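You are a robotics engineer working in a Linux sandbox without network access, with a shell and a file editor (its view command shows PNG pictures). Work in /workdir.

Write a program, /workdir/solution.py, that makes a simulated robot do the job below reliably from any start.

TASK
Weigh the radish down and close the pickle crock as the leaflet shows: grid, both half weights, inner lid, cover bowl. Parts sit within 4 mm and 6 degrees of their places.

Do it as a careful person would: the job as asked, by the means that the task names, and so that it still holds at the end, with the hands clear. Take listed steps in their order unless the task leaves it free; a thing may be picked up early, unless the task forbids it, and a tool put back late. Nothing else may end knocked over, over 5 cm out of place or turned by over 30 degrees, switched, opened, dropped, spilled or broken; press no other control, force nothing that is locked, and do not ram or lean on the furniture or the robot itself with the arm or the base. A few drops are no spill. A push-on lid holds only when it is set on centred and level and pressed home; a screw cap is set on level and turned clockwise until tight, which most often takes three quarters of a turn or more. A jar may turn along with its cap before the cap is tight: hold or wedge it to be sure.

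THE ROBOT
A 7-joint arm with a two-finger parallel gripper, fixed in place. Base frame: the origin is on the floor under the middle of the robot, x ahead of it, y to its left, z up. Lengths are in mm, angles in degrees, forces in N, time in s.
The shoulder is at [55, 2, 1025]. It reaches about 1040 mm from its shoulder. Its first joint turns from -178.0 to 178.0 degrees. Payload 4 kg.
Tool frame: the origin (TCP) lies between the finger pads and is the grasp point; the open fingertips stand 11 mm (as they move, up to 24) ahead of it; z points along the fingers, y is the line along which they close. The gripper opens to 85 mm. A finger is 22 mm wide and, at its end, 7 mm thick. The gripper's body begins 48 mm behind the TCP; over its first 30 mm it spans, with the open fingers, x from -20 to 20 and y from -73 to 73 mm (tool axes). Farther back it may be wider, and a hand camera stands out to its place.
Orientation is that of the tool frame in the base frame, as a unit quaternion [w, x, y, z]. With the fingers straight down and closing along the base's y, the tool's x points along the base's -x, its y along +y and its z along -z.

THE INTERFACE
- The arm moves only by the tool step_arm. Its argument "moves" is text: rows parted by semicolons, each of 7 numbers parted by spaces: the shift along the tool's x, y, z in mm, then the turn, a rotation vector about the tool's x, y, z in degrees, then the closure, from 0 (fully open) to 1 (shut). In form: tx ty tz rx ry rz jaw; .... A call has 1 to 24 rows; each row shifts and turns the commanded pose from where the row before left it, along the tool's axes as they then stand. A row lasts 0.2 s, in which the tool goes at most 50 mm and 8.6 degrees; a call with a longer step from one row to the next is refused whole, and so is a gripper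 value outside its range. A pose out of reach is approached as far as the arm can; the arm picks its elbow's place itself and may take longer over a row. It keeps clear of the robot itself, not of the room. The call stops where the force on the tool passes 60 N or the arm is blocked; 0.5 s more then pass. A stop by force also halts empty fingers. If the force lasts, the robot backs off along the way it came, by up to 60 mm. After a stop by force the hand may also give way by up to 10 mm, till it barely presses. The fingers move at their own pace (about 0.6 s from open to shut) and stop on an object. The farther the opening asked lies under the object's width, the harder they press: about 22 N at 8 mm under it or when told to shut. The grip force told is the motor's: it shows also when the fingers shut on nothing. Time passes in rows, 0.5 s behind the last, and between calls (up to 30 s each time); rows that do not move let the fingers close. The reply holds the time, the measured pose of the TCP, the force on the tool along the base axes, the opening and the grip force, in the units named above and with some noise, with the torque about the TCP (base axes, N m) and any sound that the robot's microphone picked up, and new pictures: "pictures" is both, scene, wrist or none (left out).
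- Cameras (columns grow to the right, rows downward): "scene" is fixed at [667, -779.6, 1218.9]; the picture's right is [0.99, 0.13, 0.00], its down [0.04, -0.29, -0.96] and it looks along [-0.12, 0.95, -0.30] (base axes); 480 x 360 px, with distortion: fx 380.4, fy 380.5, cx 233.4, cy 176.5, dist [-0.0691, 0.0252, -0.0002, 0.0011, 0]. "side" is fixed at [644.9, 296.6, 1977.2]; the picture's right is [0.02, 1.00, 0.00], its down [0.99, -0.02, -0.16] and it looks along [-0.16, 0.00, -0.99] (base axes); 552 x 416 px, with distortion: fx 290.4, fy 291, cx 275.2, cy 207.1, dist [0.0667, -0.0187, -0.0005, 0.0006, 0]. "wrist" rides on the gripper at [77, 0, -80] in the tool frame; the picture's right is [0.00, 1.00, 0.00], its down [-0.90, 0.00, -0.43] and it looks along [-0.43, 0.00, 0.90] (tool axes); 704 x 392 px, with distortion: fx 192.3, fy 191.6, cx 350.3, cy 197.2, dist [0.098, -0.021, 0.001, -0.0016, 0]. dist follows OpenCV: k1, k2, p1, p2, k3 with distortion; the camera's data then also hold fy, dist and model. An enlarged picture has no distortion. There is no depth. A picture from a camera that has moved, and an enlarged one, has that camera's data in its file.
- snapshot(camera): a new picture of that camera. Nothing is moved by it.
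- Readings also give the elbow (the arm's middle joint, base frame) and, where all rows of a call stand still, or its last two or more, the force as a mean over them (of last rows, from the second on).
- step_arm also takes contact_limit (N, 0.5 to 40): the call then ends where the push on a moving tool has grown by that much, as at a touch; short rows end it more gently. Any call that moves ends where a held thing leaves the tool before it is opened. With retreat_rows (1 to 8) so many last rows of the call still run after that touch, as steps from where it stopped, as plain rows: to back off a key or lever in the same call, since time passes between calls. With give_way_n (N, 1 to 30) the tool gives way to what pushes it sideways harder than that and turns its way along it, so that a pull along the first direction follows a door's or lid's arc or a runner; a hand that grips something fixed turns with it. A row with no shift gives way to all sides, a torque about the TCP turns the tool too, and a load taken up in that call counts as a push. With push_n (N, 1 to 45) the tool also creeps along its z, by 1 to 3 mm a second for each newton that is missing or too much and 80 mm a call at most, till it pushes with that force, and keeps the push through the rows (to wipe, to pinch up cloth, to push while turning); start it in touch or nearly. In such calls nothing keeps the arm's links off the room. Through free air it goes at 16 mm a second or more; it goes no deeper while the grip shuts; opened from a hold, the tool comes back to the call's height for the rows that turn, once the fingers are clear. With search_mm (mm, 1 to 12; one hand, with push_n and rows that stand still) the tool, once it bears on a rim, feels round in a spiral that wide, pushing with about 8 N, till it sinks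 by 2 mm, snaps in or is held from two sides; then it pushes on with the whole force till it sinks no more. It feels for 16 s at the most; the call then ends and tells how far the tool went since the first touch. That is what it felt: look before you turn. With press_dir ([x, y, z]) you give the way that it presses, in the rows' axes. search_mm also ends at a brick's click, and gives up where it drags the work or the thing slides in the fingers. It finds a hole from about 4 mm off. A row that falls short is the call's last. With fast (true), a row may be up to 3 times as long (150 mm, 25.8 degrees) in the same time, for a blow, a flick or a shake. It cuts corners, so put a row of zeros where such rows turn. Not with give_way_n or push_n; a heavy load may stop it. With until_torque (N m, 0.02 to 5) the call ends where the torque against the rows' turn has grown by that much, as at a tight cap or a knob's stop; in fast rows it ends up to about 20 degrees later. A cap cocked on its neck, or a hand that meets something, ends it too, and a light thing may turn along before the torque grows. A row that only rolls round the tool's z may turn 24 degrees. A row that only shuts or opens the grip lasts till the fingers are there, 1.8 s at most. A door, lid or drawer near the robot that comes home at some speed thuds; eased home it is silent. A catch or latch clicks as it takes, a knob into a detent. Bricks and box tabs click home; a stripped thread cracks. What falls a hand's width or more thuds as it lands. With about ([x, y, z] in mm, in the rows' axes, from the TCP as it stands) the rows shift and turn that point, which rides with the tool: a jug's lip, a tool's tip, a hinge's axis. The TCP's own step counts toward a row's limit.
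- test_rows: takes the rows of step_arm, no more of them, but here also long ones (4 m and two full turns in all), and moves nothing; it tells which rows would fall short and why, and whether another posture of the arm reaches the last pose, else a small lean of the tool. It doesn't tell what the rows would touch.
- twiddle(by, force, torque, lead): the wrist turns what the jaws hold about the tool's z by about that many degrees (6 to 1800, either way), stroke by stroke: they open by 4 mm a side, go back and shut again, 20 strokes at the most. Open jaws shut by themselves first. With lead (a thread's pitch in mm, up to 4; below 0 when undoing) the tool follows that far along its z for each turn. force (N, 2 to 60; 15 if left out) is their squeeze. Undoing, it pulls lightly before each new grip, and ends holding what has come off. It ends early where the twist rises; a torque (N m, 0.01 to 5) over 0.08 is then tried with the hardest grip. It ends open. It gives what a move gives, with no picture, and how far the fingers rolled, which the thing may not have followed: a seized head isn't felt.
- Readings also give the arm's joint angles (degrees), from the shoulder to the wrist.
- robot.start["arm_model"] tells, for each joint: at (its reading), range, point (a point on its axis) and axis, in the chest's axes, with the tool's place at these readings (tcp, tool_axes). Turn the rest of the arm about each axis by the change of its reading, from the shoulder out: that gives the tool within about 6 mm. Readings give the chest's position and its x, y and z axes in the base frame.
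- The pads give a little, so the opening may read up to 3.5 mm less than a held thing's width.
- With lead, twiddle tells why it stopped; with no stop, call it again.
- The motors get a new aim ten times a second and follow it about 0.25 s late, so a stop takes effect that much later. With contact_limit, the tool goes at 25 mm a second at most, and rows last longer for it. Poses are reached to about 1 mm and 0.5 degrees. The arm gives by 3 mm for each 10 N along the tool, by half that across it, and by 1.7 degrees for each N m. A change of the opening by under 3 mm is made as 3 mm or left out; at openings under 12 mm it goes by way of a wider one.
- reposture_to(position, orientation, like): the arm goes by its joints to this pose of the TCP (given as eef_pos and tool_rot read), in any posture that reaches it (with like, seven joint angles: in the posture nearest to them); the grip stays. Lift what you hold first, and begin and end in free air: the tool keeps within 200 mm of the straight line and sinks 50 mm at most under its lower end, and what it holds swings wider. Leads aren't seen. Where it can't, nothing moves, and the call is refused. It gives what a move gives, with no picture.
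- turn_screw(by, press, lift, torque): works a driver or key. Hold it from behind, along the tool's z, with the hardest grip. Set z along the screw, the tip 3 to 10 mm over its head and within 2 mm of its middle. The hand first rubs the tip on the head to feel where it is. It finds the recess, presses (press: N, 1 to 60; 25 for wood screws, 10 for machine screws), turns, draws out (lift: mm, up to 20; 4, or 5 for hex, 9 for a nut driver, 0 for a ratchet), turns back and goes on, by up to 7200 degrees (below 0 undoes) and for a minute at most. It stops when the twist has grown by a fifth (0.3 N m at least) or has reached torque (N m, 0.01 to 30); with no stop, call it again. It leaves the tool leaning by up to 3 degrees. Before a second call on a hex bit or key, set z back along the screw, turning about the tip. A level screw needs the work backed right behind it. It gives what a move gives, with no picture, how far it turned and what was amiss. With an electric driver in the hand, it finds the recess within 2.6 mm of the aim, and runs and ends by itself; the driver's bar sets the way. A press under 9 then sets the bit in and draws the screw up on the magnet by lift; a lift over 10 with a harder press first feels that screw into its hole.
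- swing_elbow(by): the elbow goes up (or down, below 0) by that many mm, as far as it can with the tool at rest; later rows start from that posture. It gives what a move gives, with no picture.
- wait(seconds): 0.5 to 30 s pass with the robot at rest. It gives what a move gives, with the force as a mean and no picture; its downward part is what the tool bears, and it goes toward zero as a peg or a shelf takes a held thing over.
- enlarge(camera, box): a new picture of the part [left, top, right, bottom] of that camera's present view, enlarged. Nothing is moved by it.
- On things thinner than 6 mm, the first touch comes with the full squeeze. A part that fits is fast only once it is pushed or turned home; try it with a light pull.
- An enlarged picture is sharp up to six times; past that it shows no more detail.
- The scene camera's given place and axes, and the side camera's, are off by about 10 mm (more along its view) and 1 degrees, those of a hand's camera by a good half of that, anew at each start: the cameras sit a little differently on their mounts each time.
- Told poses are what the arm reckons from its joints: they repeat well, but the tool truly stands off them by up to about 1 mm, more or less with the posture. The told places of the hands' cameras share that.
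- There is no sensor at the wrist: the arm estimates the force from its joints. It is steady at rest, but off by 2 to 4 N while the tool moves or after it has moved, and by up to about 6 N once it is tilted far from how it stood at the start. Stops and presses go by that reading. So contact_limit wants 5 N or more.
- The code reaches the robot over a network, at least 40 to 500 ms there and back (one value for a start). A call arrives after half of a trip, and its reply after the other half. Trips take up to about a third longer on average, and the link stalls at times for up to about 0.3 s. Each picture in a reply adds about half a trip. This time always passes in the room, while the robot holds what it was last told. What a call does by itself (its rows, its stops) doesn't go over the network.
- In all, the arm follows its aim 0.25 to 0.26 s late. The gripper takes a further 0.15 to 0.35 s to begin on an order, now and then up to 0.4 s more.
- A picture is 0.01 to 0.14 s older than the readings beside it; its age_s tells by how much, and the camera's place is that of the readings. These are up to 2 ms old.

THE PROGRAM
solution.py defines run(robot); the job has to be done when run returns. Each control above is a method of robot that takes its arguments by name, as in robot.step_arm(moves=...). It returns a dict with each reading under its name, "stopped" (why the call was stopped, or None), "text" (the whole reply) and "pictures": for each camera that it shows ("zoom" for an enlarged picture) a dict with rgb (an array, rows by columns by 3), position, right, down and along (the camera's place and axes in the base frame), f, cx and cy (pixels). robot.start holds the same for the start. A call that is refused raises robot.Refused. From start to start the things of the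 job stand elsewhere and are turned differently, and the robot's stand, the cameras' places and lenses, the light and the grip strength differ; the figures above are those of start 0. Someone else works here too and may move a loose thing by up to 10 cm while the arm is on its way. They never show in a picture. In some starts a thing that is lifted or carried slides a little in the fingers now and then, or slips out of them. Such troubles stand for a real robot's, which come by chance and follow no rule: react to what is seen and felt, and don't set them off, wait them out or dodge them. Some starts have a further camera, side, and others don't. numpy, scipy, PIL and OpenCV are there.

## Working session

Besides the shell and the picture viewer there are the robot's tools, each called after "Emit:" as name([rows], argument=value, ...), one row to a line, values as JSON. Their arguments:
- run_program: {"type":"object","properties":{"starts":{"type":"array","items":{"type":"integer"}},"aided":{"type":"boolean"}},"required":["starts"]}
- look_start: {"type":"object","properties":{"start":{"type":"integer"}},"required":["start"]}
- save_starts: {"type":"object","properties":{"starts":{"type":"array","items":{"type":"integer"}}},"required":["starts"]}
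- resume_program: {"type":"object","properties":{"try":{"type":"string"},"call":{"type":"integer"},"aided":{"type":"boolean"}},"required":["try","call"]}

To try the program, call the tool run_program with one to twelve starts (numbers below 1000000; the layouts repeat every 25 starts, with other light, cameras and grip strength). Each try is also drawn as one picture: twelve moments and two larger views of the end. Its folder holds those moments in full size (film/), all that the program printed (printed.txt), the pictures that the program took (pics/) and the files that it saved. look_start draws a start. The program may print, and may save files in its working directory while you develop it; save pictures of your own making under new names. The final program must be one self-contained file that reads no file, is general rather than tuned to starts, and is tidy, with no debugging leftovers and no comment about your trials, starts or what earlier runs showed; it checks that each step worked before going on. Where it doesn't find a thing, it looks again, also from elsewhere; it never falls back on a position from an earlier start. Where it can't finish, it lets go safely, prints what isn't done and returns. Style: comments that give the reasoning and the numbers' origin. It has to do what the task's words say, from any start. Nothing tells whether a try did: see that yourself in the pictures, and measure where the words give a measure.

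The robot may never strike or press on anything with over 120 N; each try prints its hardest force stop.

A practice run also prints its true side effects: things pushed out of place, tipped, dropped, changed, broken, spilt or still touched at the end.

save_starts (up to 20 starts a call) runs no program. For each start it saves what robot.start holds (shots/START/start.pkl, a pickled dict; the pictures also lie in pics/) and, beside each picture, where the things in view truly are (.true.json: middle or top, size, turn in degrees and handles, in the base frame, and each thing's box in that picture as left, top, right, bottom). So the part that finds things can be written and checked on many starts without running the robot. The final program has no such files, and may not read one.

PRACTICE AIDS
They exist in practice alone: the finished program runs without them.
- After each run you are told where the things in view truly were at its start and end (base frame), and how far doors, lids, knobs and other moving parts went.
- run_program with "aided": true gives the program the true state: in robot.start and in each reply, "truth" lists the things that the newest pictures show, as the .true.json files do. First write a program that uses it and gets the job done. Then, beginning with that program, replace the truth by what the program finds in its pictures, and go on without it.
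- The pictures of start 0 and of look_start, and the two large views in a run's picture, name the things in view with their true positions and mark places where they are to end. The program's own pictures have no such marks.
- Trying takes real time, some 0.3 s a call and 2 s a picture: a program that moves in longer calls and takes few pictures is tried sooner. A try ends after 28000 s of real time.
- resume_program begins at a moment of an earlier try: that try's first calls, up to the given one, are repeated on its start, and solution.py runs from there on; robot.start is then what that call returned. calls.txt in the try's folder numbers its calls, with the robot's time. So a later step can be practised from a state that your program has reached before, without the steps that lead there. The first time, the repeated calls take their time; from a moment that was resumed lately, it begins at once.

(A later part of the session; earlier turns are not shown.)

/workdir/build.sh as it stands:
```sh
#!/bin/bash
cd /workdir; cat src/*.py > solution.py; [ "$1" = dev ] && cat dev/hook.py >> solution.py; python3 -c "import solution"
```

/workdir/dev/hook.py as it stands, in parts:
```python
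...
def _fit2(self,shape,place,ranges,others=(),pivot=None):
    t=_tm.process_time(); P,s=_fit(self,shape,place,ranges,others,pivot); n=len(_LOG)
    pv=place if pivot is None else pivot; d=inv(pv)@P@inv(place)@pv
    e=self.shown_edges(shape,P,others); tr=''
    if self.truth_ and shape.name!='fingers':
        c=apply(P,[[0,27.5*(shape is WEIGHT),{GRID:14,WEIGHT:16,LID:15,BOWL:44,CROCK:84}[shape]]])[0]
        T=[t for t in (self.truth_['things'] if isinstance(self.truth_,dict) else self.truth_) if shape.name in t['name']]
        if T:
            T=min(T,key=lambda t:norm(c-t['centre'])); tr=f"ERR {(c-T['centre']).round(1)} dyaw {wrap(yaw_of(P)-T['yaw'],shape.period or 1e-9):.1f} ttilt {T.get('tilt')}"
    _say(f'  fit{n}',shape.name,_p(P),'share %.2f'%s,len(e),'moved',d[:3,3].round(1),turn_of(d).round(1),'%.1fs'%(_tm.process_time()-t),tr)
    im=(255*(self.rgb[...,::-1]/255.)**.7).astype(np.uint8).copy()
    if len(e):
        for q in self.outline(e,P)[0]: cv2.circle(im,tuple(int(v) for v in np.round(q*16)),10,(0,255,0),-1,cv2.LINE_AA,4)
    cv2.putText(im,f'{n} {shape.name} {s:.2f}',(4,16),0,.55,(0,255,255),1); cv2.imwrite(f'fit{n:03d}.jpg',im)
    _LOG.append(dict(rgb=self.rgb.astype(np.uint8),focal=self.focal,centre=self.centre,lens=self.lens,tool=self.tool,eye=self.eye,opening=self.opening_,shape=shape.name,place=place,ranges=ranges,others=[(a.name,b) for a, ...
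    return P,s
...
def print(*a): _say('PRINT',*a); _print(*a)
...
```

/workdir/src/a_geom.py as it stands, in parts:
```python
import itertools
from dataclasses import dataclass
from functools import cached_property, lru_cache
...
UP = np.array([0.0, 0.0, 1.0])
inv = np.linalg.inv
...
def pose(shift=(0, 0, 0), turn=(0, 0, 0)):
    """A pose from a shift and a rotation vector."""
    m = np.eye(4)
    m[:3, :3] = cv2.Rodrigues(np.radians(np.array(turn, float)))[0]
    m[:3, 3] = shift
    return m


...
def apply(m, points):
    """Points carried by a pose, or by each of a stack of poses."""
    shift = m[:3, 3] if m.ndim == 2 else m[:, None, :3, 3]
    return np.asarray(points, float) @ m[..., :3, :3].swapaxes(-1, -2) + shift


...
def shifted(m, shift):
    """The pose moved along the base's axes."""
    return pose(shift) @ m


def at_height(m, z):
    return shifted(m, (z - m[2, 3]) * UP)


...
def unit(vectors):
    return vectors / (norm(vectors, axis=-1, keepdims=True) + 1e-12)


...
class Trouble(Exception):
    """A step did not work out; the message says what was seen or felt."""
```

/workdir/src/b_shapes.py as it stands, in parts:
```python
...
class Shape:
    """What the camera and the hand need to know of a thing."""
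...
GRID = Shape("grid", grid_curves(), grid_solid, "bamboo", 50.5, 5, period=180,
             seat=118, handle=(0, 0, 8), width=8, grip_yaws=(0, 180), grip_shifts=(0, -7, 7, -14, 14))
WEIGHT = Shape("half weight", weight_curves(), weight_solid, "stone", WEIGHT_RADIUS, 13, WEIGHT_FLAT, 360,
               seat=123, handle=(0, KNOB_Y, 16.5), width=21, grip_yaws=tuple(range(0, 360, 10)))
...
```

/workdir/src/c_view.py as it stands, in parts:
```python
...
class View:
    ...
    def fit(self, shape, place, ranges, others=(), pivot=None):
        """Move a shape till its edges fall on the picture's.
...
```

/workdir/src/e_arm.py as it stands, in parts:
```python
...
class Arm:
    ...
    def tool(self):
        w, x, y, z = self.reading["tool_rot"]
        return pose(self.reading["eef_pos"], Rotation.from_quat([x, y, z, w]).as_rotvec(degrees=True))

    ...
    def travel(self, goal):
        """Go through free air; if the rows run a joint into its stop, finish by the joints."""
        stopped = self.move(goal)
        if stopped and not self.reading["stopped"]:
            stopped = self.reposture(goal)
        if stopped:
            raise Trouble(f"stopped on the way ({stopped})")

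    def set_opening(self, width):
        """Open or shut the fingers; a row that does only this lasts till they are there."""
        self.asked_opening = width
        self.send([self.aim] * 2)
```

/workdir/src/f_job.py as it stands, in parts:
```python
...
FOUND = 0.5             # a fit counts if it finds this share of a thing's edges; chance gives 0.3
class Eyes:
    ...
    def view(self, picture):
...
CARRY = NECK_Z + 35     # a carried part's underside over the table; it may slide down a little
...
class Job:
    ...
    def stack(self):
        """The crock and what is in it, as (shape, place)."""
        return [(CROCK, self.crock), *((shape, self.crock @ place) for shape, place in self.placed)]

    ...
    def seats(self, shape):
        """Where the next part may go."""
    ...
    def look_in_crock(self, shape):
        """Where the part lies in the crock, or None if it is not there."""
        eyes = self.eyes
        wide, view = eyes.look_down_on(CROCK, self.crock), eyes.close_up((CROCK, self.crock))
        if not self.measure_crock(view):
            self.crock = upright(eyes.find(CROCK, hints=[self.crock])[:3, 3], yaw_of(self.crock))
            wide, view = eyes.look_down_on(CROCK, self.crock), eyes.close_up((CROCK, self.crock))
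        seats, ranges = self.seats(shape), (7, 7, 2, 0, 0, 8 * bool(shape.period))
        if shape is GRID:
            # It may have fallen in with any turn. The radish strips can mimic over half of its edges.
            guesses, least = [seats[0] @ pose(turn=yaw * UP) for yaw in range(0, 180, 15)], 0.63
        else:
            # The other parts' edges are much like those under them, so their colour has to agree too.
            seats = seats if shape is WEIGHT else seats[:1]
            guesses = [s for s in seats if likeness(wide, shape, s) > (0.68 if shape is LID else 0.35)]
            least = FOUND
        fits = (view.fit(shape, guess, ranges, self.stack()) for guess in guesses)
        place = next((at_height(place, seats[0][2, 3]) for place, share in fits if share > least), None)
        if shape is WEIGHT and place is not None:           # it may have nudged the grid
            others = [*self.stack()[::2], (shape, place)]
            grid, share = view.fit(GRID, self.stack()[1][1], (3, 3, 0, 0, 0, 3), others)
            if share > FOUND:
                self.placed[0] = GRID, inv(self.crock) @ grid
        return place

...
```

```bash
cd /workdir && python3 - <<'EOF'
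def rep(a,b):
    global s
    assert s.count(a)==1,a; s=s.replace(a,b)
p='src/a_geom.py'; s=open(p).read()
rep("from dataclasses import dataclass","from dataclasses import dataclass, replace")
open(p,'w').write(s)
p='src/b_shapes.py'; s=open(p).read()
rep('''WEIGHT = Shape(''','''SUNK_GRID = replace(GRID, curves=GRID.curves[2:])       # without its ring, which the brine's edge mimics
WEIGHT = Shape(''')
open(p,'w').write(s)
p='src/f_job.py'; s=open(p).read()
rep('''            # It may have fallen in with any turn. The radish strips can mimic over half of its edges.
            guesses, least = [seats[0] @ pose(turn=yaw * UP) for yaw in range(0, 180, 15)], 0.63
''','''            # It may have fallen in with any turn. Bare radish strips can mimic 0.45 of its edges.
            guesses = [seats[0] @ pose(turn=yaw * UP) for yaw in range(0, 180, 15)]
            model, least = SUNK_GRID, 0.6
''')
rep("            least = FOUND\n","            model, least = shape, FOUND\n")
rep("fits = (view.fit(shape, guess,","fits = (view.fit(model, guess,")
rep("view.fit(GRID, self.stack()[1][1]","view.fit(SUNK_GRID, self.stack()[1][1]")
open(p,'w').write(s)
p='dev/hook.py'; s=open(p).read()
rep("CROCK:84}[shape]","CROCK:84,SUNK_GRID:14}[shape]")
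open(p,'w').write(s)
EOF
./build.sh dev
```

```text
(no output)
```

Emit:
run_program(starts=[3005])

```text
start 3005: the program ran to its end; ended at 255 s after 137 calls; force stops 0; side effects: none; picture: runs/023_start3005/film.png
truly, at the start (base frame, mm): bamboo grid middle [517.0, 216.0, 754.0], turned -71.0 degrees; half weight middle [347.0, 34.0, 756.0], turned -164.0 degrees; half weight middle [413.0, 437.0, 756.0], turned -148.0 degrees; inner lid middle [344.0, -111.0, 755.0], turned 143.0 degrees; cover bowl middle [452.0, -319.0, 784.0], turned -125.0 degrees; pickle crock middle [530.0, 0.0, 824.0], turned -90.0 degrees
truly, at the end (base frame, mm): bamboo grid middle [529.0, 1.0, 872.0], turned -90.0 degrees; half weight middle [558.0, 0.0, 879.0], turned -89.0 degrees; half weight middle [501.0, 0.0, 879.0], turned 90.0 degrees; inner lid middle [530.0, -2.0, 916.0], turned 173.0 degrees; cover bowl middle [530.0, 0.0, 916.0], turned -94.0 degrees; pickle crock middle [530.0, 0.0, 824.0], turned -90.0 degrees
Trouble with the grid: it is no longer where it was.
The radish is weighed down and the crock is closed.
```

Emit:
run_program(starts=[3012,3013,3014,3015,3016,3017,3018,3019,3020,3021,3022,3023])

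```text
start 3012: the program ran to its end; ended at 281 s after 155 calls; force stops 0; side effects: none; picture: runs/024_start3012/film.png
truly, at the start (base frame, mm): bamboo grid middle [308.0, 69.0, 754.0], turned 96.0 degrees; half weight middle [399.0, 213.0, 756.0], turned 62.0 degrees; half weight middle [328.0, 379.0, 756.0], turned -30.0 degrees; inner lid middle [331.0, -351.0, 755.0], turned -37.0 degrees; cover bowl middle [552.0, -313.0, 784.0], turned -73.0 degrees; pickle crock middle [480.0, -100.0, 824.0], turned -90.0 degrees
truly, at the end (base frame, mm): bamboo grid middle [480.0, -100.0, 872.0], turned -90.0 degrees; half weight middle [453.0, -100.0, 879.0], turned 90.0 degrees; half weight middle [509.0, -100.0, 879.0], turned -90.0 degrees; inner lid middle [481.0, -100.0, 916.0], turned 23.0 degrees; cover bowl middle [480.0, -100.0, 916.0], turned -43.0 degrees; pickle crock middle [480.0, -100.0, 824.0], turned -90.0 degrees
Trouble with the half weight: the fingers read 0 mm, so they do not hold its handle.
Trouble with the half weight: the fingers read 0 mm, so they do not hold its handle.
The radish is weighed down and the crock is closed.

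start 3013: the program ran to its end; ended at 309 s after 135 calls; force stops 0; side effects: none; picture: runs/024_start3013/film.png
truly, at the start (base frame, mm): bamboo grid middle [280.0, 586.0, 754.0], turned -59.0 degrees; half weight middle [145.0, 429.0, 756.0], turned 128.0 degrees; half weight middle [150.0, 658.0, 756.0], turned -45.0 degrees; inner lid middle [606.0, 326.0, 755.0], turned 161.0 degrees; cover bowl middle [561.0, 68.0, 784.0], turned -50.0 degrees
truly, at the end (base frame, mm): bamboo grid middle [411.0, 411.0, 872.0], turned -45.0 degrees; half weight middle [431.0, 431.0, 879.0], turned -45.0 degrees; half weight middle [390.0, 391.0, 879.0], turned 135.0 degrees; inner lid middle [410.0, 410.0, 916.0], turned 175.0 degrees; cover bowl middle [410.0, 410.0, 916.0], turned -5.0 degrees; pickle crock middle [410.0, 410.0, 824.0], turned -45.0 degrees
Trouble with the grid: it is no longer where it was.
The radish is weighed down and the crock is closed.

start 3014: the program ran to its end; ended at 250 s after 122 calls; force stops 0; side effects: none; picture: runs/024_start3014/film.png
truly, at the start (base frame, mm): bamboo grid middle [366.0, -56.0, 754.0], turned -6.0 degrees; half weight middle [552.0, 226.0, 756.0], turned -96.0 degrees; half weight middle [470.0, 305.0, 756.0], turned -105.0 degrees; inner lid middle [369.0, -214.0, 755.0], turned -9.0 degrees; cover bowl middle [464.0, -398.0, 784.0], turned 19.0 degrees; pickle crock middle [530.0, 0.0, 824.0], turned -90.0 degrees
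truly, at the end (base frame, mm): bamboo grid middle [531.0, 0.0, 872.0], turned -90.0 degrees; half weight middle [560.0, 0.0, 879.0], turned -90.0 degrees; half weight middle [503.0, 0.0, 879.0], turned 90.0 degrees; inner lid middle [530.0, 0.0, 916.0], turned 20.0 degrees; cover bowl middle [531.0, 0.0, 916.0], turned 49.0 degrees; pickle crock middle [530.0, 0.0, 824.0], turned -90.0 degrees
The radish is weighed down and the crock is closed.

start 3015: the program ran to its end; ended at 229 s after 131 calls; force stops 0; side effects: none; picture: runs/024_start3015/film.png
truly, at the start (base frame, mm): bamboo grid middle [338.0, 390.0, 754.0], turned 81.0 degrees; half weight middle [278.0, 541.0, 756.0], turned -106.0 degrees; half weight middle [178.0, 597.0, 756.0], turned 68.0 degrees; inner lid middle [434.0, 110.0, 755.0], turned 9.0 degrees; cover bowl middle [611.0, 7.0, 784.0], turned -114.0 degrees; pickle crock middle [516.0, 304.0, 824.0], turned -45.0 degrees
truly, at the end (base frame, mm): bamboo grid middle [515.0, 304.0, 872.0], turned -45.0 degrees; half weight middle [495.0, 284.0, 879.0], turned 134.0 degrees; half weight middle [537.0, 325.0, 879.0], turned -46.0 degrees; inner lid middle [515.0, 304.0, 916.0], turned 24.0 degrees; cover bowl middle [517.0, 305.0, 916.0], turned -69.0 degrees; pickle crock middle [516.0, 304.0, 824.0], turned -45.0 degrees
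The half weight stopped 23 mm over its seat.
The radish is weighed down and the crock is closed.

start 3016: the program ran to its end; ended at 221 s after 124 calls; force stops 0; side effects: none; picture: runs/024_start3016/film.png
truly, at the start (base frame, mm): bamboo grid middle [331.0, 619.0, 754.0], turned -134.0 degrees; half weight middle [177.0, 572.0, 756.0], turned 88.0 degrees; half weight middle [45.0, 738.0, 756.0], turned 148.0 degrees; inner lid middle [640.0, 372.0, 755.0], turned 25.0 degrees; cover bowl middle [682.0, 173.0, 784.0], turned -139.0 degrees; pickle crock middle [445.0, 446.0, 824.0], turned -45.0 degrees
truly, at the end (base frame, mm): bamboo grid middle [445.0, 447.0, 872.0], turned -45.0 degrees; half weight middle [424.0, 425.0, 879.0], turned 135.0 degrees; half weight middle [466.0, 466.0, 879.0], turned -45.0 degrees; inner lid middle [445.0, 446.0, 916.0], turned 40.0 degrees; cover bowl middle [446.0, 446.0, 916.0], turned -125.0 degrees; pickle crock middle [445.0, 446.0, 824.0], turned -45.0 degrees
The radish is weighed down and the crock is closed.

start 3017: the program ran to its end; ended at 251 s after 123 calls; force stops 0; side effects: none; picture: runs/024_start3017/film.png
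truly, at the start (base frame, mm): bamboo grid middle [247.0, 287.0, 754.0], turned -35.0 degrees; half weight middle [310.0, 478.0, 756.0], turned 2.0 degrees; half weight middle [97.0, 587.0, 756.0], turned -133.0 degrees; inner lid middle [654.0, 215.0, 755.0], turned -47.0 degrees; cover bowl middle [741.0, -27.0, 784.0], turned 89.0 degrees; pickle crock middle [481.0, 340.0, 824.0], turned -45.0 degrees
truly, at the end (base frame, mm): bamboo grid middle [482.0, 341.0, 872.0], turned 135.0 degrees; half weight middle [502.0, 360.0, 879.0], turned -45.0 degrees; half weight middle [461.0, 321.0, 879.0], turned 135.0 degrees; inner lid middle [481.0, 340.0, 916.0], turned -32.0 degrees; cover bowl middle [481.0, 339.0, 916.0], turned 134.0 degrees; pickle crock middle [481.0, 340.0, 824.0], turned -45.0 degrees
The radish is weighed down and the crock is closed.

start 3018: the program ran to its end; ended at 237 s after 122 calls; force stops 0; side effects: none; picture: runs/024_start3018/film.png
truly, at the start (base frame, mm): bamboo grid middle [236.0, 628.0, 754.0], turned 177.0 degrees; half weight middle [245.0, 384.0, 756.0], turned -113.0 degrees; half weight middle [45.0, 673.0, 756.0], turned -74.0 degrees; inner lid middle [573.0, 312.0, 755.0], turned -8.0 degrees; cover bowl middle [643.0, 86.0, 784.0], turned -96.0 degrees; pickle crock middle [410.0, 481.0, 824.0], turned -45.0 degrees
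truly, at the end (base frame, mm): bamboo grid middle [409.0, 480.0, 872.0], turned -45.0 degrees; half weight middle [430.0, 500.0, 879.0], turned -47.0 degrees; half weight middle [390.0, 461.0, 879.0], turned 135.0 degrees; inner lid middle [410.0, 481.0, 916.0], turned 7.0 degrees; cover bowl middle [409.0, 481.0, 916.0], turned -51.0 degrees; pickle crock middle [410.0, 481.0, 824.0], turned -45.0 degrees
The radish is weighed down and the crock is closed.

start 3019: the program ran to its end; ended at 302 s after 170 calls; force stops 0; side effects: none; picture: runs/024_start3019/film.png
truly, at the start (base frame, mm): bamboo grid middle [217.0, 340.0, 754.0], turned -109.0 degrees; half weight middle [322.0, 428.0, 756.0], turned 1.0 degrees; half weight middle [152.0, 639.0, 756.0], turned -40.0 degrees; inner lid middle [563.0, 53.0, 755.0], turned -162.0 degrees; cover bowl middle [771.0, 115.0, 784.0], turned 138.0 degrees; pickle crock middle [481.0, 340.0, 824.0], turned -45.0 degrees
truly, at the end (base frame, mm): bamboo grid middle [481.0, 339.0, 872.0], turned 134.0 degrees; half weight middle [462.0, 320.0, 879.0], turned 134.0 degrees; half weight middle [502.0, 360.0, 879.0], turned -46.0 degrees; inner lid middle [481.0, 339.0, 916.0], turned -122.0 degrees; cover bowl middle [481.0, 340.0, 916.0], turned 179.0 degrees; pickle crock middle [481.0, 340.0, 824.0], turned -45.0 degrees
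Trouble with the half weight: the fingers read 0 mm, so they do not hold its handle.
Trouble with the half weight: the fingers read 0 mm, so they do not hold its handle.
Trouble with the cover bowl: the fingers read 16 mm, so they do not hold its handle.
The radish is weighed down and the crock is closed.

start 3020: the program ran to its end; ended at 223 s after 122 calls; force stops 0; side effects: none; picture: runs/024_start3020/film.png
truly, at the start (base frame, mm): bamboo grid middle [334.0, 211.0, 754.0], turned -161.0 degrees; half weight middle [396.0, 401.0, 756.0], turned 14.0 degrees; half weight middle [145.0, 441.0, 756.0], turned 138.0 degrees; inner lid middle [591.0, 94.0, 755.0], turned -72.0 degrees; cover bowl middle [797.0, -88.0, 784.0], turned -113.0 degrees; pickle crock middle [516.0, 304.0, 824.0], turned -45.0 degrees
truly, at the end (base frame, mm): bamboo grid middle [517.0, 306.0, 872.0], turned 135.0 degrees; half weight middle [537.0, 325.0, 879.0], turned -45.0 degrees; half weight middle [497.0, 286.0, 879.0], turned 135.0 degrees; inner lid middle [516.0, 304.0, 916.0], turned -26.0 degrees; cover bowl middle [516.0, 305.0, 916.0], turned -68.0 degrees; pickle crock middle [516.0, 304.0, 824.0], turned -45.0 degrees
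The radish is weighed down and the crock is closed.

start 3021: the program ran to its end; ended at 281 s after 154 calls; force stops 0; side effects: none; picture: runs/024_start3021/film.png
truly, at the start (base frame, mm): bamboo grid middle [356.0, 44.0, 754.0], turned -36.0 degrees; half weight middle [503.0, 194.0, 756.0], turned -22.0 degrees; half weight middle [367.0, 224.0, 756.0], turned -118.0 degrees; inner lid middle [630.0, -327.0, 755.0], turned 12.0 degrees; cover bowl middle [434.0, -554.0, 784.0], turned 32.0 degrees; pickle crock middle [480.0, -150.0, 824.0], turned -90.0 degrees
truly, at the end (base frame, mm): bamboo grid middle [481.0, -149.0, 872.0], turned -91.0 degrees; half weight middle [453.0, -150.0, 879.0], turned 89.0 degrees; half weight middle [509.0, -151.0, 879.0], turned -91.0 degrees; inner lid middle [480.0, -150.0, 916.0], turned 11.0 degrees; cover bowl middle [480.0, -150.0, 916.0], turned 62.0 degrees; pickle crock middle [480.0, -150.0, 824.0], turned -90.0 degrees
Trouble with the half weight: the fingers read 0 mm, so they do not hold its handle.
Trouble with the half weight: the fingers read 0 mm, so they do not hold its handle.
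The radish is weighed down and the crock is closed.

start 3022: the program ran to its end; ended at 210 s after 122 calls; force stops 0; side effects: none; picture: runs/024_start3022/film.png
truly, at the start (base frame, mm): bamboo grid middle [124.0, 439.0, 754.0], turned -70.0 degrees; half weight middle [211.0, 548.0, 756.0], turned -157.0 degrees; half weight middle [23.0, 744.0, 756.0], turned -146.0 degrees; inner lid middle [456.0, 239.0, 755.0], turned -43.0 degrees; cover bowl middle [584.0, 28.0, 784.0], turned 119.0 degrees; pickle crock middle [375.0, 446.0, 824.0], turned -45.0 degrees
truly, at the end (base frame, mm): bamboo grid middle [374.0, 446.0, 872.0], turned -46.0 degrees; half weight middle [354.0, 426.0, 879.0], turned 134.0 degrees; half weight middle [394.0, 465.0, 879.0], turned -46.0 degrees; inner lid middle [374.0, 446.0, 916.0], turned -29.0 degrees; cover bowl middle [375.0, 446.0, 916.0], turned 163.0 degrees; pickle crock middle [375.0, 446.0, 824.0], turned -45.0 degrees
The radish is weighed down and the crock is closed.

start 3023: the program ran to its end; ended at 259 s after 139 calls; force stops 0; side effects: none; picture: runs/024_start3023/film.png
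truly, at the start (base frame, mm): bamboo grid middle [398.0, 64.0, 754.0], turned 26.0 degrees; half weight middle [416.0, 278.0, 756.0], turned 150.0 degrees; half weight middle [438.0, 490.0, 756.0], turned 155.0 degrees; inner lid middle [400.0, -169.0, 755.0], turned -79.0 degrees; cover bowl middle [438.0, -389.0, 784.0], turned -70.0 degrees; pickle crock middle [580.0, 0.0, 824.0], turned -90.0 degrees
truly, at the end (base frame, mm): bamboo grid middle [582.0, 0.0, 872.0], turned -90.0 degrees; half weight middle [610.0, 0.0, 879.0], turned -91.0 degrees; half weight middle [552.0, 1.0, 879.0], turned 89.0 degrees; inner lid middle [580.0, 0.0, 916.0], turned -49.0 degrees; cover bowl middle [581.0, 0.0, 916.0], turned -10.0 degrees; pickle crock middle [580.0, 0.0, 824.0], turned -90.0 degrees
Trouble with the half weight: the fingers read 0 mm, so they do not hold its handle.
The radish is weighed down and the crock is closed.
```

```bash
cd /workdir && python3 dev/st.py '024*' | cut -c1-250; ls runs/024_start3019 | grep -v "^fit[0-9]"; python3 dev/st.py '01[3-9]*' '02*' | grep -o "SLIP [a-z]* dz[-0-9]* dxy[0-9]*" | tr '\n' ';'; for s in 3012 3019 3021; do grep -E "^inspect.*\[.*yaw|left the tool" runs/024_start$s/dev.txt | sed -E 's/ F \[.*//; s/array\([^)]*\), //' | cut -c1-100 | sed -n 3,12p; done
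```

```text
024_start3012 SLIP weight dz100 dxy0 w0 | SLIP weight dz61 dxy1 w0 | slide0 weight -1mm 3d
024_start3013 T grid: it is no longer where it was.
024_start3014 slide0 weight -0mm -6d
024_start3015 The half weight stopped 23 mm over its seat. | slide3 weight -6mm -0d
024_start3016 
024_start3017 
024_start3018 
024_start3019 slide0 weight -0mm 3d | SLIP weight dz102 dxy0 w0 | SLIP weight dz49 dxy0 w0 | slide0 weight 3mm -1d | SLIP bowl dz104 dxy1 w16 | slide0 bowl -7mm 0d
024_start3020 
024_start3021 SLIP weight dz97 dxy0 w0 | SLIP weight dz56 dxy1 w0 | slide0 weight -0mm -3d | slide0 weight -0mm 4d
024_start3022 
024_start3023 slide0 weight -0mm 4d | slide0 weight 4mm -10d
12 {'take': 69, 'slip': 7, 'slide': 10}
calls.txt
dev.txt
film
film.png
fits.pkl
pics
printed.txt
solution.py
SLIP bowl dz177 dxy11;SLIP weight dz95 dxy0;SLIP bowl dz203 dxy338;SLIP bowl dz55 dxy1;SLIP weight dz86 dxy1;SLIP bowl dz95 dxy1;SLIP lid dz95 dxy1;SLIP bowl dz86 dxy0;SLIP grid dz100 dxy1;SLIP bowl dz83 dxy1;SLIP weight dz85 dxy1;SLIP weight dz61 dxy1;SLIP weight dz60 dxy1;SLIP bowl dz88 dxy0;SLIP grid dz82 dxy1;SLIP bowl dz88 dxy0;SLIP grid dz172 dxy1;SLIP weight dz100 dxy0;SLIP weight dz61 dxy1;SLIP weight dz102 dxy0;SLIP weight dz49 dxy0;SLIP bowl dz104 dxy1;SLIP weight dz97 dxy0;SLIP weight dz56 dxy1;inspect ('half weight', '[313.9 356.2 740.3] yaw -30.0 tilt 0.0')
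inspect ('half weight', '[423.5 200.1 740.3] yaw 61.6 tilt 0.0')
   t 134.1 14 to [402.4 211.2 984. ] got [402.5, 211.2, 881.6]
inspect ('half weight', '[427.6 192.5 740.3] yaw 55.5 tilt 0.0')
   t 163.1 14 to [407.8 205.6 984. ] got [407.7, 205.5, 842.2]
inspect ('half weight', '[428.3 191.5 740.3] yaw 55.9 tilt 0.0')
inspect ('inner lid', '[ 331.4 -351.6  740.3] yaw 0.0 tilt 0.0')
inspect ('cover bowl', '[ 552.7 -313.   740.3] yaw 0.0 tilt 0.0')
inspect ('half weight', '[135.1 616.3 740.4] yaw -40.1 tilt 0.0')
inspect ('half weight', '[322.6 399.6 740.4] yaw 0.9 tilt 0.0')
   t 124.9 14 to [322.8 424.8 984.1] got [322.5, 424.6, 883.1]
inspect ('half weight', '[320.4 387.8 740.4] yaw -1.2 tilt 0.0')
   t 154.8 14 to [321.5 412.7 984.1] got [321.2, 412.6, 830.7]
inspect ('half weight', '[321.5 387.6 740.4] yaw 1.1 tilt 0.0')
inspect ('inner lid', '[562.3  52.4 740.4] yaw 0.0 tilt 0.0')
inspect ('cover bowl', '[770.4 114.7 740.4] yaw 0.0 tilt 0.0')
   t 255.7 14 to [ 739.5  110.3 1039.8] got [768.1, 115.3, 940.1]
inspect ('cover bowl', '[759.  114.5 740.4] yaw 0.0 tilt 0.0')
inspect ('half weight', '[492.4 168.1 740.1] yaw -22.2 tilt 0.0')
   t 85.3 14 to [502.3 191.7 983.8] got [502.2, 191.7, 878.3]
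inspect ('half weight', '[492.5 168.3 740.1] yaw -24.4 tilt 0.0')
   t 117.4 14 to [503.9 192.2 983.8] got [504.6, 192.5, 836.1]
inspect ('half weight', '[492.6 168.  740.1] yaw -23.8 tilt 0.0')
inspect ('half weight', '[341.8 236.  740.1] yaw -117.4 tilt 0.0')
inspect ('inner lid', '[ 628.9 -325.4  740.1] yaw 0.0 tilt 0.0')
inspect ('cover bowl', '[ 433.8 -552.2  740.1] yaw 0.0 tilt 0.0')
```

```bash
cd /workdir && cat >> dev/hook.py <<'EOF'

# forced drops for starts 9MPPxx: M = 0 over the seat at carrying height, 1 some way short of it; PP = bit mask of parts
import os as _os, re as _re
_m=_re.search(r'start(\d+)',_os.getcwd()); _S=int(_m.group(1)) if _m else 0
if _S>=900000:
    _rng=np.random.default_rng(_S); _done=set(); _ins=Job.insert
    def _ins2(self,shape,held,seat):
        k=len(self.placed); arm=self.arm
        if k not in _done and (_S//100%100)>>k&1:
            _done.add(k); goal=at_height(seat,self.eyes.table+CARRY)@inv(held); mode=_S//10000%10
            d=[_rng.uniform(0,3),_rng.uniform(5,40),_rng.uniform(40,130)][mode]
            goal=shifted(goal,d*unit((arm.tool[:3,3]-goal[:3,3])*[1,1,0])); arm.travel(goal); arm.set_opening(shape.width+25)
            arm.robot.wait(seconds=1.5); r=arm.robot.snapshot(camera='wrist'); T=r.get('truth'); T=T['things'] if isinstance(T,dict) else T or []
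            print('DROP',shape.name,round(d),[(np.round(apply(inv(self.crock),t['centre'])).tolist(),t['tilt']) for t in T if shape.name in t['name']])
            raise Trouble('forced')
        return _ins(self,shape,held,seat)
    Job.insert=_ins2
EOF
./build.sh dev
```

```text
(no output)
```

Emit:
run_program(starts=[903101,903102,903103], aided=true)

```text
start 903101: the program ran to its end; ended at 338 s after 206 calls; force stops 0; side effects: none; picture: runs/025_start903101/film.png
truly, at the start (base frame, mm): bamboo grid middle [365.0, 351.0, 754.0], turned -65.0 degrees; half weight middle [502.0, 287.0, 756.0], turned 9.0 degrees; half weight middle [376.0, 496.0, 756.0], turned -11.0 degrees; inner lid middle [339.0, -71.0, 755.0], turned -35.0 degrees; cover bowl middle [492.0, -407.0, 784.0], turned -19.0 degrees; leaflet middle [729.0, 446.0, 873.0], turned -108.0 degrees; pickle crock middle [530.0, 0.0, 824.0], turned -90.0 degrees
truly, at the end (base frame, mm): half weight middle [501.0, -2.0, 879.0], turned 94.0 degrees; half weight middle [558.0, 1.0, 879.0], turned -87.0 degrees; inner lid middle [530.0, 0.0, 916.0], turned -7.0 degrees; cover bowl middle [531.0, 0.0, 916.0], turned 9.0 degrees; pickle crock middle [530.0, 0.0, 824.0], turned -90.0 degrees
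DROP grid 1 [([-2.0, 1.0, 132.0], 0)]
Trouble with the grid: forced.
DROP half weight 2 [([286.0, 31.0, 16.0], 0), ([3.0, -26.0, 139.0], 0)]
Trouble with the half weight: forced.
DROP half weight 2 [([-4.0, 30.0, 139.0], 0), ([1.0, -27.0, 139.0], 0)]
Trouble with the half weight: forced.
DROP inner lid 0 [([-1.0, 1.0, 176.0], 0)]
Trouble with the inner lid: forced.
DROP cover bowl 3 [([-2.0, 1.0, 176.0], 0)]
Trouble with the cover bowl: forced.
The radish is weighed down and the crock is closed.

start 903102: the program ran to its end; ended at 657 s after 328 calls; force stops 0; side effects: none; picture: runs/025_start903102/film.png
truly, at the start (base frame, mm): bamboo grid middle [249.0, 444.0, 754.0], turned -25.0 degrees; half weight middle [250.0, 631.0, 756.0], turned 24.0 degrees; half weight middle [123.0, 590.0, 756.0], turned 98.0 degrees; inner lid middle [320.0, 207.0, 755.0], turned -171.0 degrees; cover bowl middle [601.0, 76.0, 784.0], turned 97.0 degrees; pickle crock middle [445.0, 375.0, 824.0], turned -45.0 degrees
truly, at the end (base frame, mm): bamboo grid middle [446.0, 376.0, 872.0], turned 135.0 degrees; half weight middle [424.0, 355.0, 879.0], turned 135.0 degrees; half weight middle [433.0, 363.0, 909.0], turned -45.0 degrees; inner lid middle [320.0, 207.0, 755.0], turned -171.0 degrees; cover bowl middle [601.0, 76.0, 784.0], turned 97.0 degrees; pickle crock middle [445.0, 375.0, 824.0], turned -45.0 degrees
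DROP grid 2 [([1.0, 1.0, 132.0], 0)]
Trouble with the grid: forced.
DROP half weight 0 [([0.0, 27.0, 139.0], 0), ([380.0, 76.0, 16.0], 0)]
Trouble with the half weight: forced.
Trouble with the half weight: it is no longer where it was.
DROP half weight 0 [([1.0, 29.0, 139.0], 0), ([1.0, 17.0, 169.0], 89)]
Trouble with the half weight: forced.
Trouble with the half weight: the half weight is nowhere to be seen.
Trouble with the half weight: the half weight is nowhere to be seen.
Trouble with the half weight: the half weight is nowhere to be seen.
Trouble with the half weight: the half weight is nowhere to be seen.
Trouble with the half weight: the half weight is nowhere to be seen.
Not done, as the half weight could not be seated. Not in place: half weight, inner lid, cover bowl.

start 903103: the program ran to its end; ended at 265 s after 151 calls; force stops 0; side effects: none; picture: runs/025_start903103/film.png
truly, at the start (base frame, mm): bamboo grid middle [161.0, 485.0, 754.0], turned 114.0 degrees; half weight middle [321.0, 539.0, 756.0], turned -110.0 degrees; half weight middle [19.0, 611.0, 756.0], turned 115.0 degrees; inner lid middle [323.0, 305.0, 755.0], turned 163.0 degrees; cover bowl middle [547.0, 246.0, 784.0], turned 103.0 degrees
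truly, at the end (base frame, mm): bamboo grid middle [445.0, 445.0, 872.0], turned 135.0 degrees; half weight middle [427.0, 426.0, 879.0], turned 135.0 degrees; half weight middle [467.0, 469.0, 888.0], turned -41.0 degrees; inner lid middle [323.0, 305.0, 755.0], turned 163.0 degrees; cover bowl middle [547.0, 246.0, 784.0], turned 103.0 degrees; pickle crock middle [445.0, 445.0, 824.0], turned -45.0 degrees
DROP grid 2 [([1.0, 2.0, 132.0], 0)]
Trouble with the grid: forced.
DROP half weight 0 [([-1.0, 28.0, 139.0], 0), ([419.0, 186.0, 16.0], 0)]
Trouble with the half weight: forced.
DROP half weight 1 [([-1.0, 28.0, 139.0], 0), ([1.0, -31.0, 148.0], 30)]
Trouble with the half weight: forced.
Trouble with the half weight: it is no longer where it was.
Trouble with the half weight: it is no longer where it was.
Trouble with the half weight: it is no longer where it was.
Trouble with the half weight: it is no longer where it was.
Trouble with the half weight: it is no longer where it was.
Trouble with the half weight: it is no longer where it was.
Not done, as the half weight could not be seated. Not in place: half weight, inner lid, cover bowl.
```

```bash
cd /workdir && python3 dev/st.py '01[3-9]*' '02[0-4]*' > tmp/a.txt; grep dxy338 tmp/a.txt | cut -c1-300; d=$(grep dxy338 tmp/a.txt | cut -d' ' -f1); L=$(grep -n "left the tool" runs/$d/dev.txt | tail -1 | cut -d: -f1); sed -n "$((L-5)),$((L+3))p" runs/$d/dev.txt | sed -E 's/J \[[^]]*\]//' | cut -c1-220; tail -1 tmp/a.txt; grep -oE "slide[1-9] [a-z]* [-0-9]*mm [-0-9]*d" tmp/a.txt | tr '\n' ';'; echo; grep -oE "The [a-z ]* stopped [-0-9]* mm" tmp/a.txt | tr '\n' ';'; echo; grep -oE "slide0 [a-z]* [-0-9]*mm" tmp/a.txt | sort | awk '{a[$2]=a[$2]" "$3} END{for(k in a) print k,a[k]}'
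```

```text
014_start2002 SLIP weight dz95 dxy0 w0 | slide0 weight -0mm -6d | SLIP bowl dz203 dxy338 w37 | T cover bowl: stopped on the way (stopped in row  | SLIP bowl dz55 dxy1 w37
   t 335.2 3 to [ 447.   370.1 1012.8] got [446.7, 369.6, 1013.1] F [2.9, 0.1, 1.0] w 55.5  12 
  fit51 cover bowl [446.7 370.  872.3] yaw 134.5 tilt 0.2 share 0.74 160 moved [0.1 0.5 0. ] [-0. -0.  0.] 0.3s
   t 336.5 1 to [446.6 369.8 997.8] got [446.8, 370.3, 997.7] F [0.5, -0.7, 1.2] w 55.5   
   t 338.7 8 to [446.6 369.8 967.8] got [446.9, 370.1, 967.9] F [1.4, -0.8, 1.2] w 55.5  8 
   t 340.6 2 to [446.7 369.9 967.8] got [447.0, 369.9, 967.8] F [1.6, -1.6, 0.9] w 47.7   
   t 342.0 7 to [ 446.6  369.8 1038.2] got [445.8, 370.3, 1022.7] F [1.4, -0.2, 0.1] w 37.2   stopped in row 5: the held thing left the tool; the commanded pose is now the measured one
PRINT Trouble with the cover bowl: the fingers read 37 mm, so they do not hold its handle.
   t 343.0 2 to [ 446.6  369.8 1048.2] got [446.3, 369.9, 1048.7] F [1.4, -1.5, 1.0] w 0.0   
   t 346.8 12 to [446.6 369.8 962.8] got [447.2, 369.2, 983.8] F [1.9, -0.2, 2.3] w 0.0  8 stopped in row 10: the force on the tool changed by as much as was asked; the commanded pose now lies on the row's line, as far a
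66 {'take': 354, 'slide': 64, 'slip': 24}
slide2 bowl 7mm -0d;slide2 grid 6mm 0d;slide1 grid 4mm -0d;slide1 weight 0mm 3d;slide2 grid -3mm 0d;slide3 weight -0mm -2d;slide2 grid -5mm -0d;slide3 weight -6mm -0d;
The cover bowl stopped 6 mm;The grid stopped 8 mm;The half weight stopped 40 mm;The grid stopped 4 mm;The half weight stopped 22 mm;The half weight stopped 45 mm;The half weight stopped 45 mm;The half weight stopped 43 mm;The half weight stopped 44 mm;The half weight stopped 45 mm;The half weight stopped 5 mm;The grid stopped 6 mm;The half weight stopped 23 mm;
grid  -10mm -11mm -3mm -3mm -4mm -4mm -5mm -5mm 10mm 4mm 4mm
weight  -0mm -0mm -0mm -0mm -0mm -0mm -0mm -0mm -0mm -0mm -0mm -0mm -1mm -1mm -1mm -2mm -2mm -2mm -3mm -3mm -4mm 0mm 0mm 1mm 1mm 1mm 1mm 1mm 3mm 3mm 4mm 4mm
lid  -4mm 3mm 4mm 4mm
bowl  -3mm -3mm -4mm -5mm -6mm -6mm -7mm -7mm 7mm
```

```bash
cd /workdir && L=$(grep -n "left the tool" runs/014_start2002/dev.txt | sed -n 2p | cut -d: -f1); sed -n "$((L-5)),$((L+2))p" runs/014_start2002/dev.txt | sed -E 's/J \[[^]]*\]//' | cut -c1-200; echo; L=$(grep -n "stopped 23" runs/024_start3015/dev.txt | cut -d: -f1); sed -n "$((L-10)),$((L+12))p" runs/024_start3015/dev.txt | sed -E 's/J \[[^]]*\]//' | cut -c1-150
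```

```text
  fit47 cover bowl [600.6  75.  739.7] yaw 0.0 tilt 0.0 share 0.70 168 moved [ 0.5 -0.5  0. ] [0. 0. 0.] 0.3s
   t 299.9 1 to [600.6  75.  865.2] got [601.2, 76.2, 864.9] F [1.8, -1.6, 1.2] w 67.5   
   t 302.1 8 to [600.6  75.  835.2] got [601.6, 75.0, 834.9] F [0.8, -0.3, 1.3] w 67.5  8 
   t 304.0 2 to [600.9  75.  835.1] got [601.9, 74.7, 835.3] F [1.6, -1.0, 1.9] w 47.7   
   t 307.5 14 to [ 600.6   75.  1038.2] got [600.2, 75.1, 1038.9] F [2.1, -2.4, -2.9] w 47.7   
   t 309.9 10 to [ 447.   375.4 1038.3] got [446.4, 375.2, 1038.1] F [2.8, -1.8, 0.1] w 37.2   stopped in row 10: the held thing left the tool; the commanded pose is now the measured one
PRINT Trouble with the cover bowl: stopped on the way (stopped in row 10: the held thing left the tool; the commanded pose is now the measured one).
   t 312.8 11 to [ 600.6   75.  1048.2] got [600.7, 74.8, 1048.3] F [0.8, -0.6, -0.4] w 0.0   

   t 129.3 2 to [181.1 596.7 780.3] got [181.0, 596.5, 779.9] F [-0.2, 1.2, 0.4] w 20.7   
   t 132.7 14 to [181.2 596.8 983.6] got [180.5, 595.5, 984.0] F [-1.4, 2.2, -2.0] w 20.7   
   t 136.6 16 to [532.6 321.4 982.9] got [531.8, 320.1, 983.2] F [-1.1, 1.4, -2.0] w 20.7   
  fit24 half weight [515.  304.2 944.5] yaw -45.2 tilt 0.2 share 0.97 100 moved [0.7 0.  1. ] [-0. -0.  0.] 0.1s 
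  fit25 crock [516.  305.3 739.9] yaw 135.0 tilt 0.0 share 0.88 185 moved [ 0.2 -0.6  0. ] [0. 0. 0.] 0.1s 
   t 137.9 1 to [529.5 318.7 960.9] got [528.7, 317.3, 961.9] F [-0.5, 2.2, -2.3] w 20.7   
  fit26 half weight [512.  301.4 922.9] yaw -45.1 tilt 0.3 share 0.98 100 moved [ 0.1 -0.   0.1] [-0. -0.  0.] 0.1s 
  fit27 crock [515.8 305.  739.9] yaw 135.0 tilt 0.0 share 1.00 183 moved [-0.1  0.3  0. ] [0. 0. 0.] 0.1s 
   t 139.2 1 to [529.2 318.3 960.7] got [529.1, 317.9, 960.4] F [-1.1, 2.0, -1.7] w 20.7   
   t 142.2 11 to [532.1 321.1 909.7] got [533.5, 321.5, 924.8] F [-0.4, 1.2, -0.6] w 20.7  8 stopped in row 10: the force on the tool changed by as mu
PRINT The half weight stopped 23 mm over its seat.
   t 143.2 2 to [533.5 321.5 981.8] got [531.5, 320.8, 980.5] F [-0.8, 1.9, -2.2] w 20.7   
   t 144.0 1 to [532.1 321.1 981.7] got [530.9, 321.0, 982.0] F [0.2, 2.2, -1.7] w 20.7   
  fit28 half weight [512.5 302.9 944.7] yaw -45.1 tilt 0.1 share 0.56 97 moved [-2.7 -0.   1.7] [ 0.  -0.   0.4] 0.1s 
  fit29 crock [516.1 305.1 739.9] yaw 135.0 tilt 0.0 share 0.99 181 moved [-0.1 -0.2  0. ] [0. 0. 0.] 0.1s 
   t 145.3 1 to [531.4 320.2 959. ] got [531.2, 319.8, 959.3] F [-1.4, 1.3, -0.8] w 20.7   
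  fit30 half weight [510.5 299.7 915.2] yaw -45.4 tilt 0.1 share 0.64 100 moved [-2.7  0.  -5.9] [ 0.  -0.  -0.2] 0.1s 
  fit31 crock [515.9 305.  739.9] yaw 135.0 tilt 0.0 share 0.98 181 moved [0.1 0.2 0. ] [0. 0. 0.] 0.1s 
   t 146.6 1 to [533.1 322.  964.9] got [532.6, 322.3, 963.9] F [-1.5, 1.3, -2.3] w 20.7   
  fit32 half weight [512.2 302.  920.9] yaw -45.3 tilt 0.1 share 0.68 100 moved [-0.  -0.  -0.1] [-0. -0.  0.] 0.1s 
  fit33 crock [516.1 305.2 739.9] yaw 135.0 tilt 0.0 share 1.00 181 moved [-0.  -0.3  0. ] [0. 0. 0.] 0.1s 
   t 148.1 1 to [533.3 322.2 965. ] got [533.4, 322.1, 964.9] F [-1.0, 1.8, -2.0] w 20.7   
   t 151.3 11 to [536.2 325.  914. ] got [536.4, 324.7, 913.8] F [-0.8, 2.0, -0.8] w 20.7  8 
```

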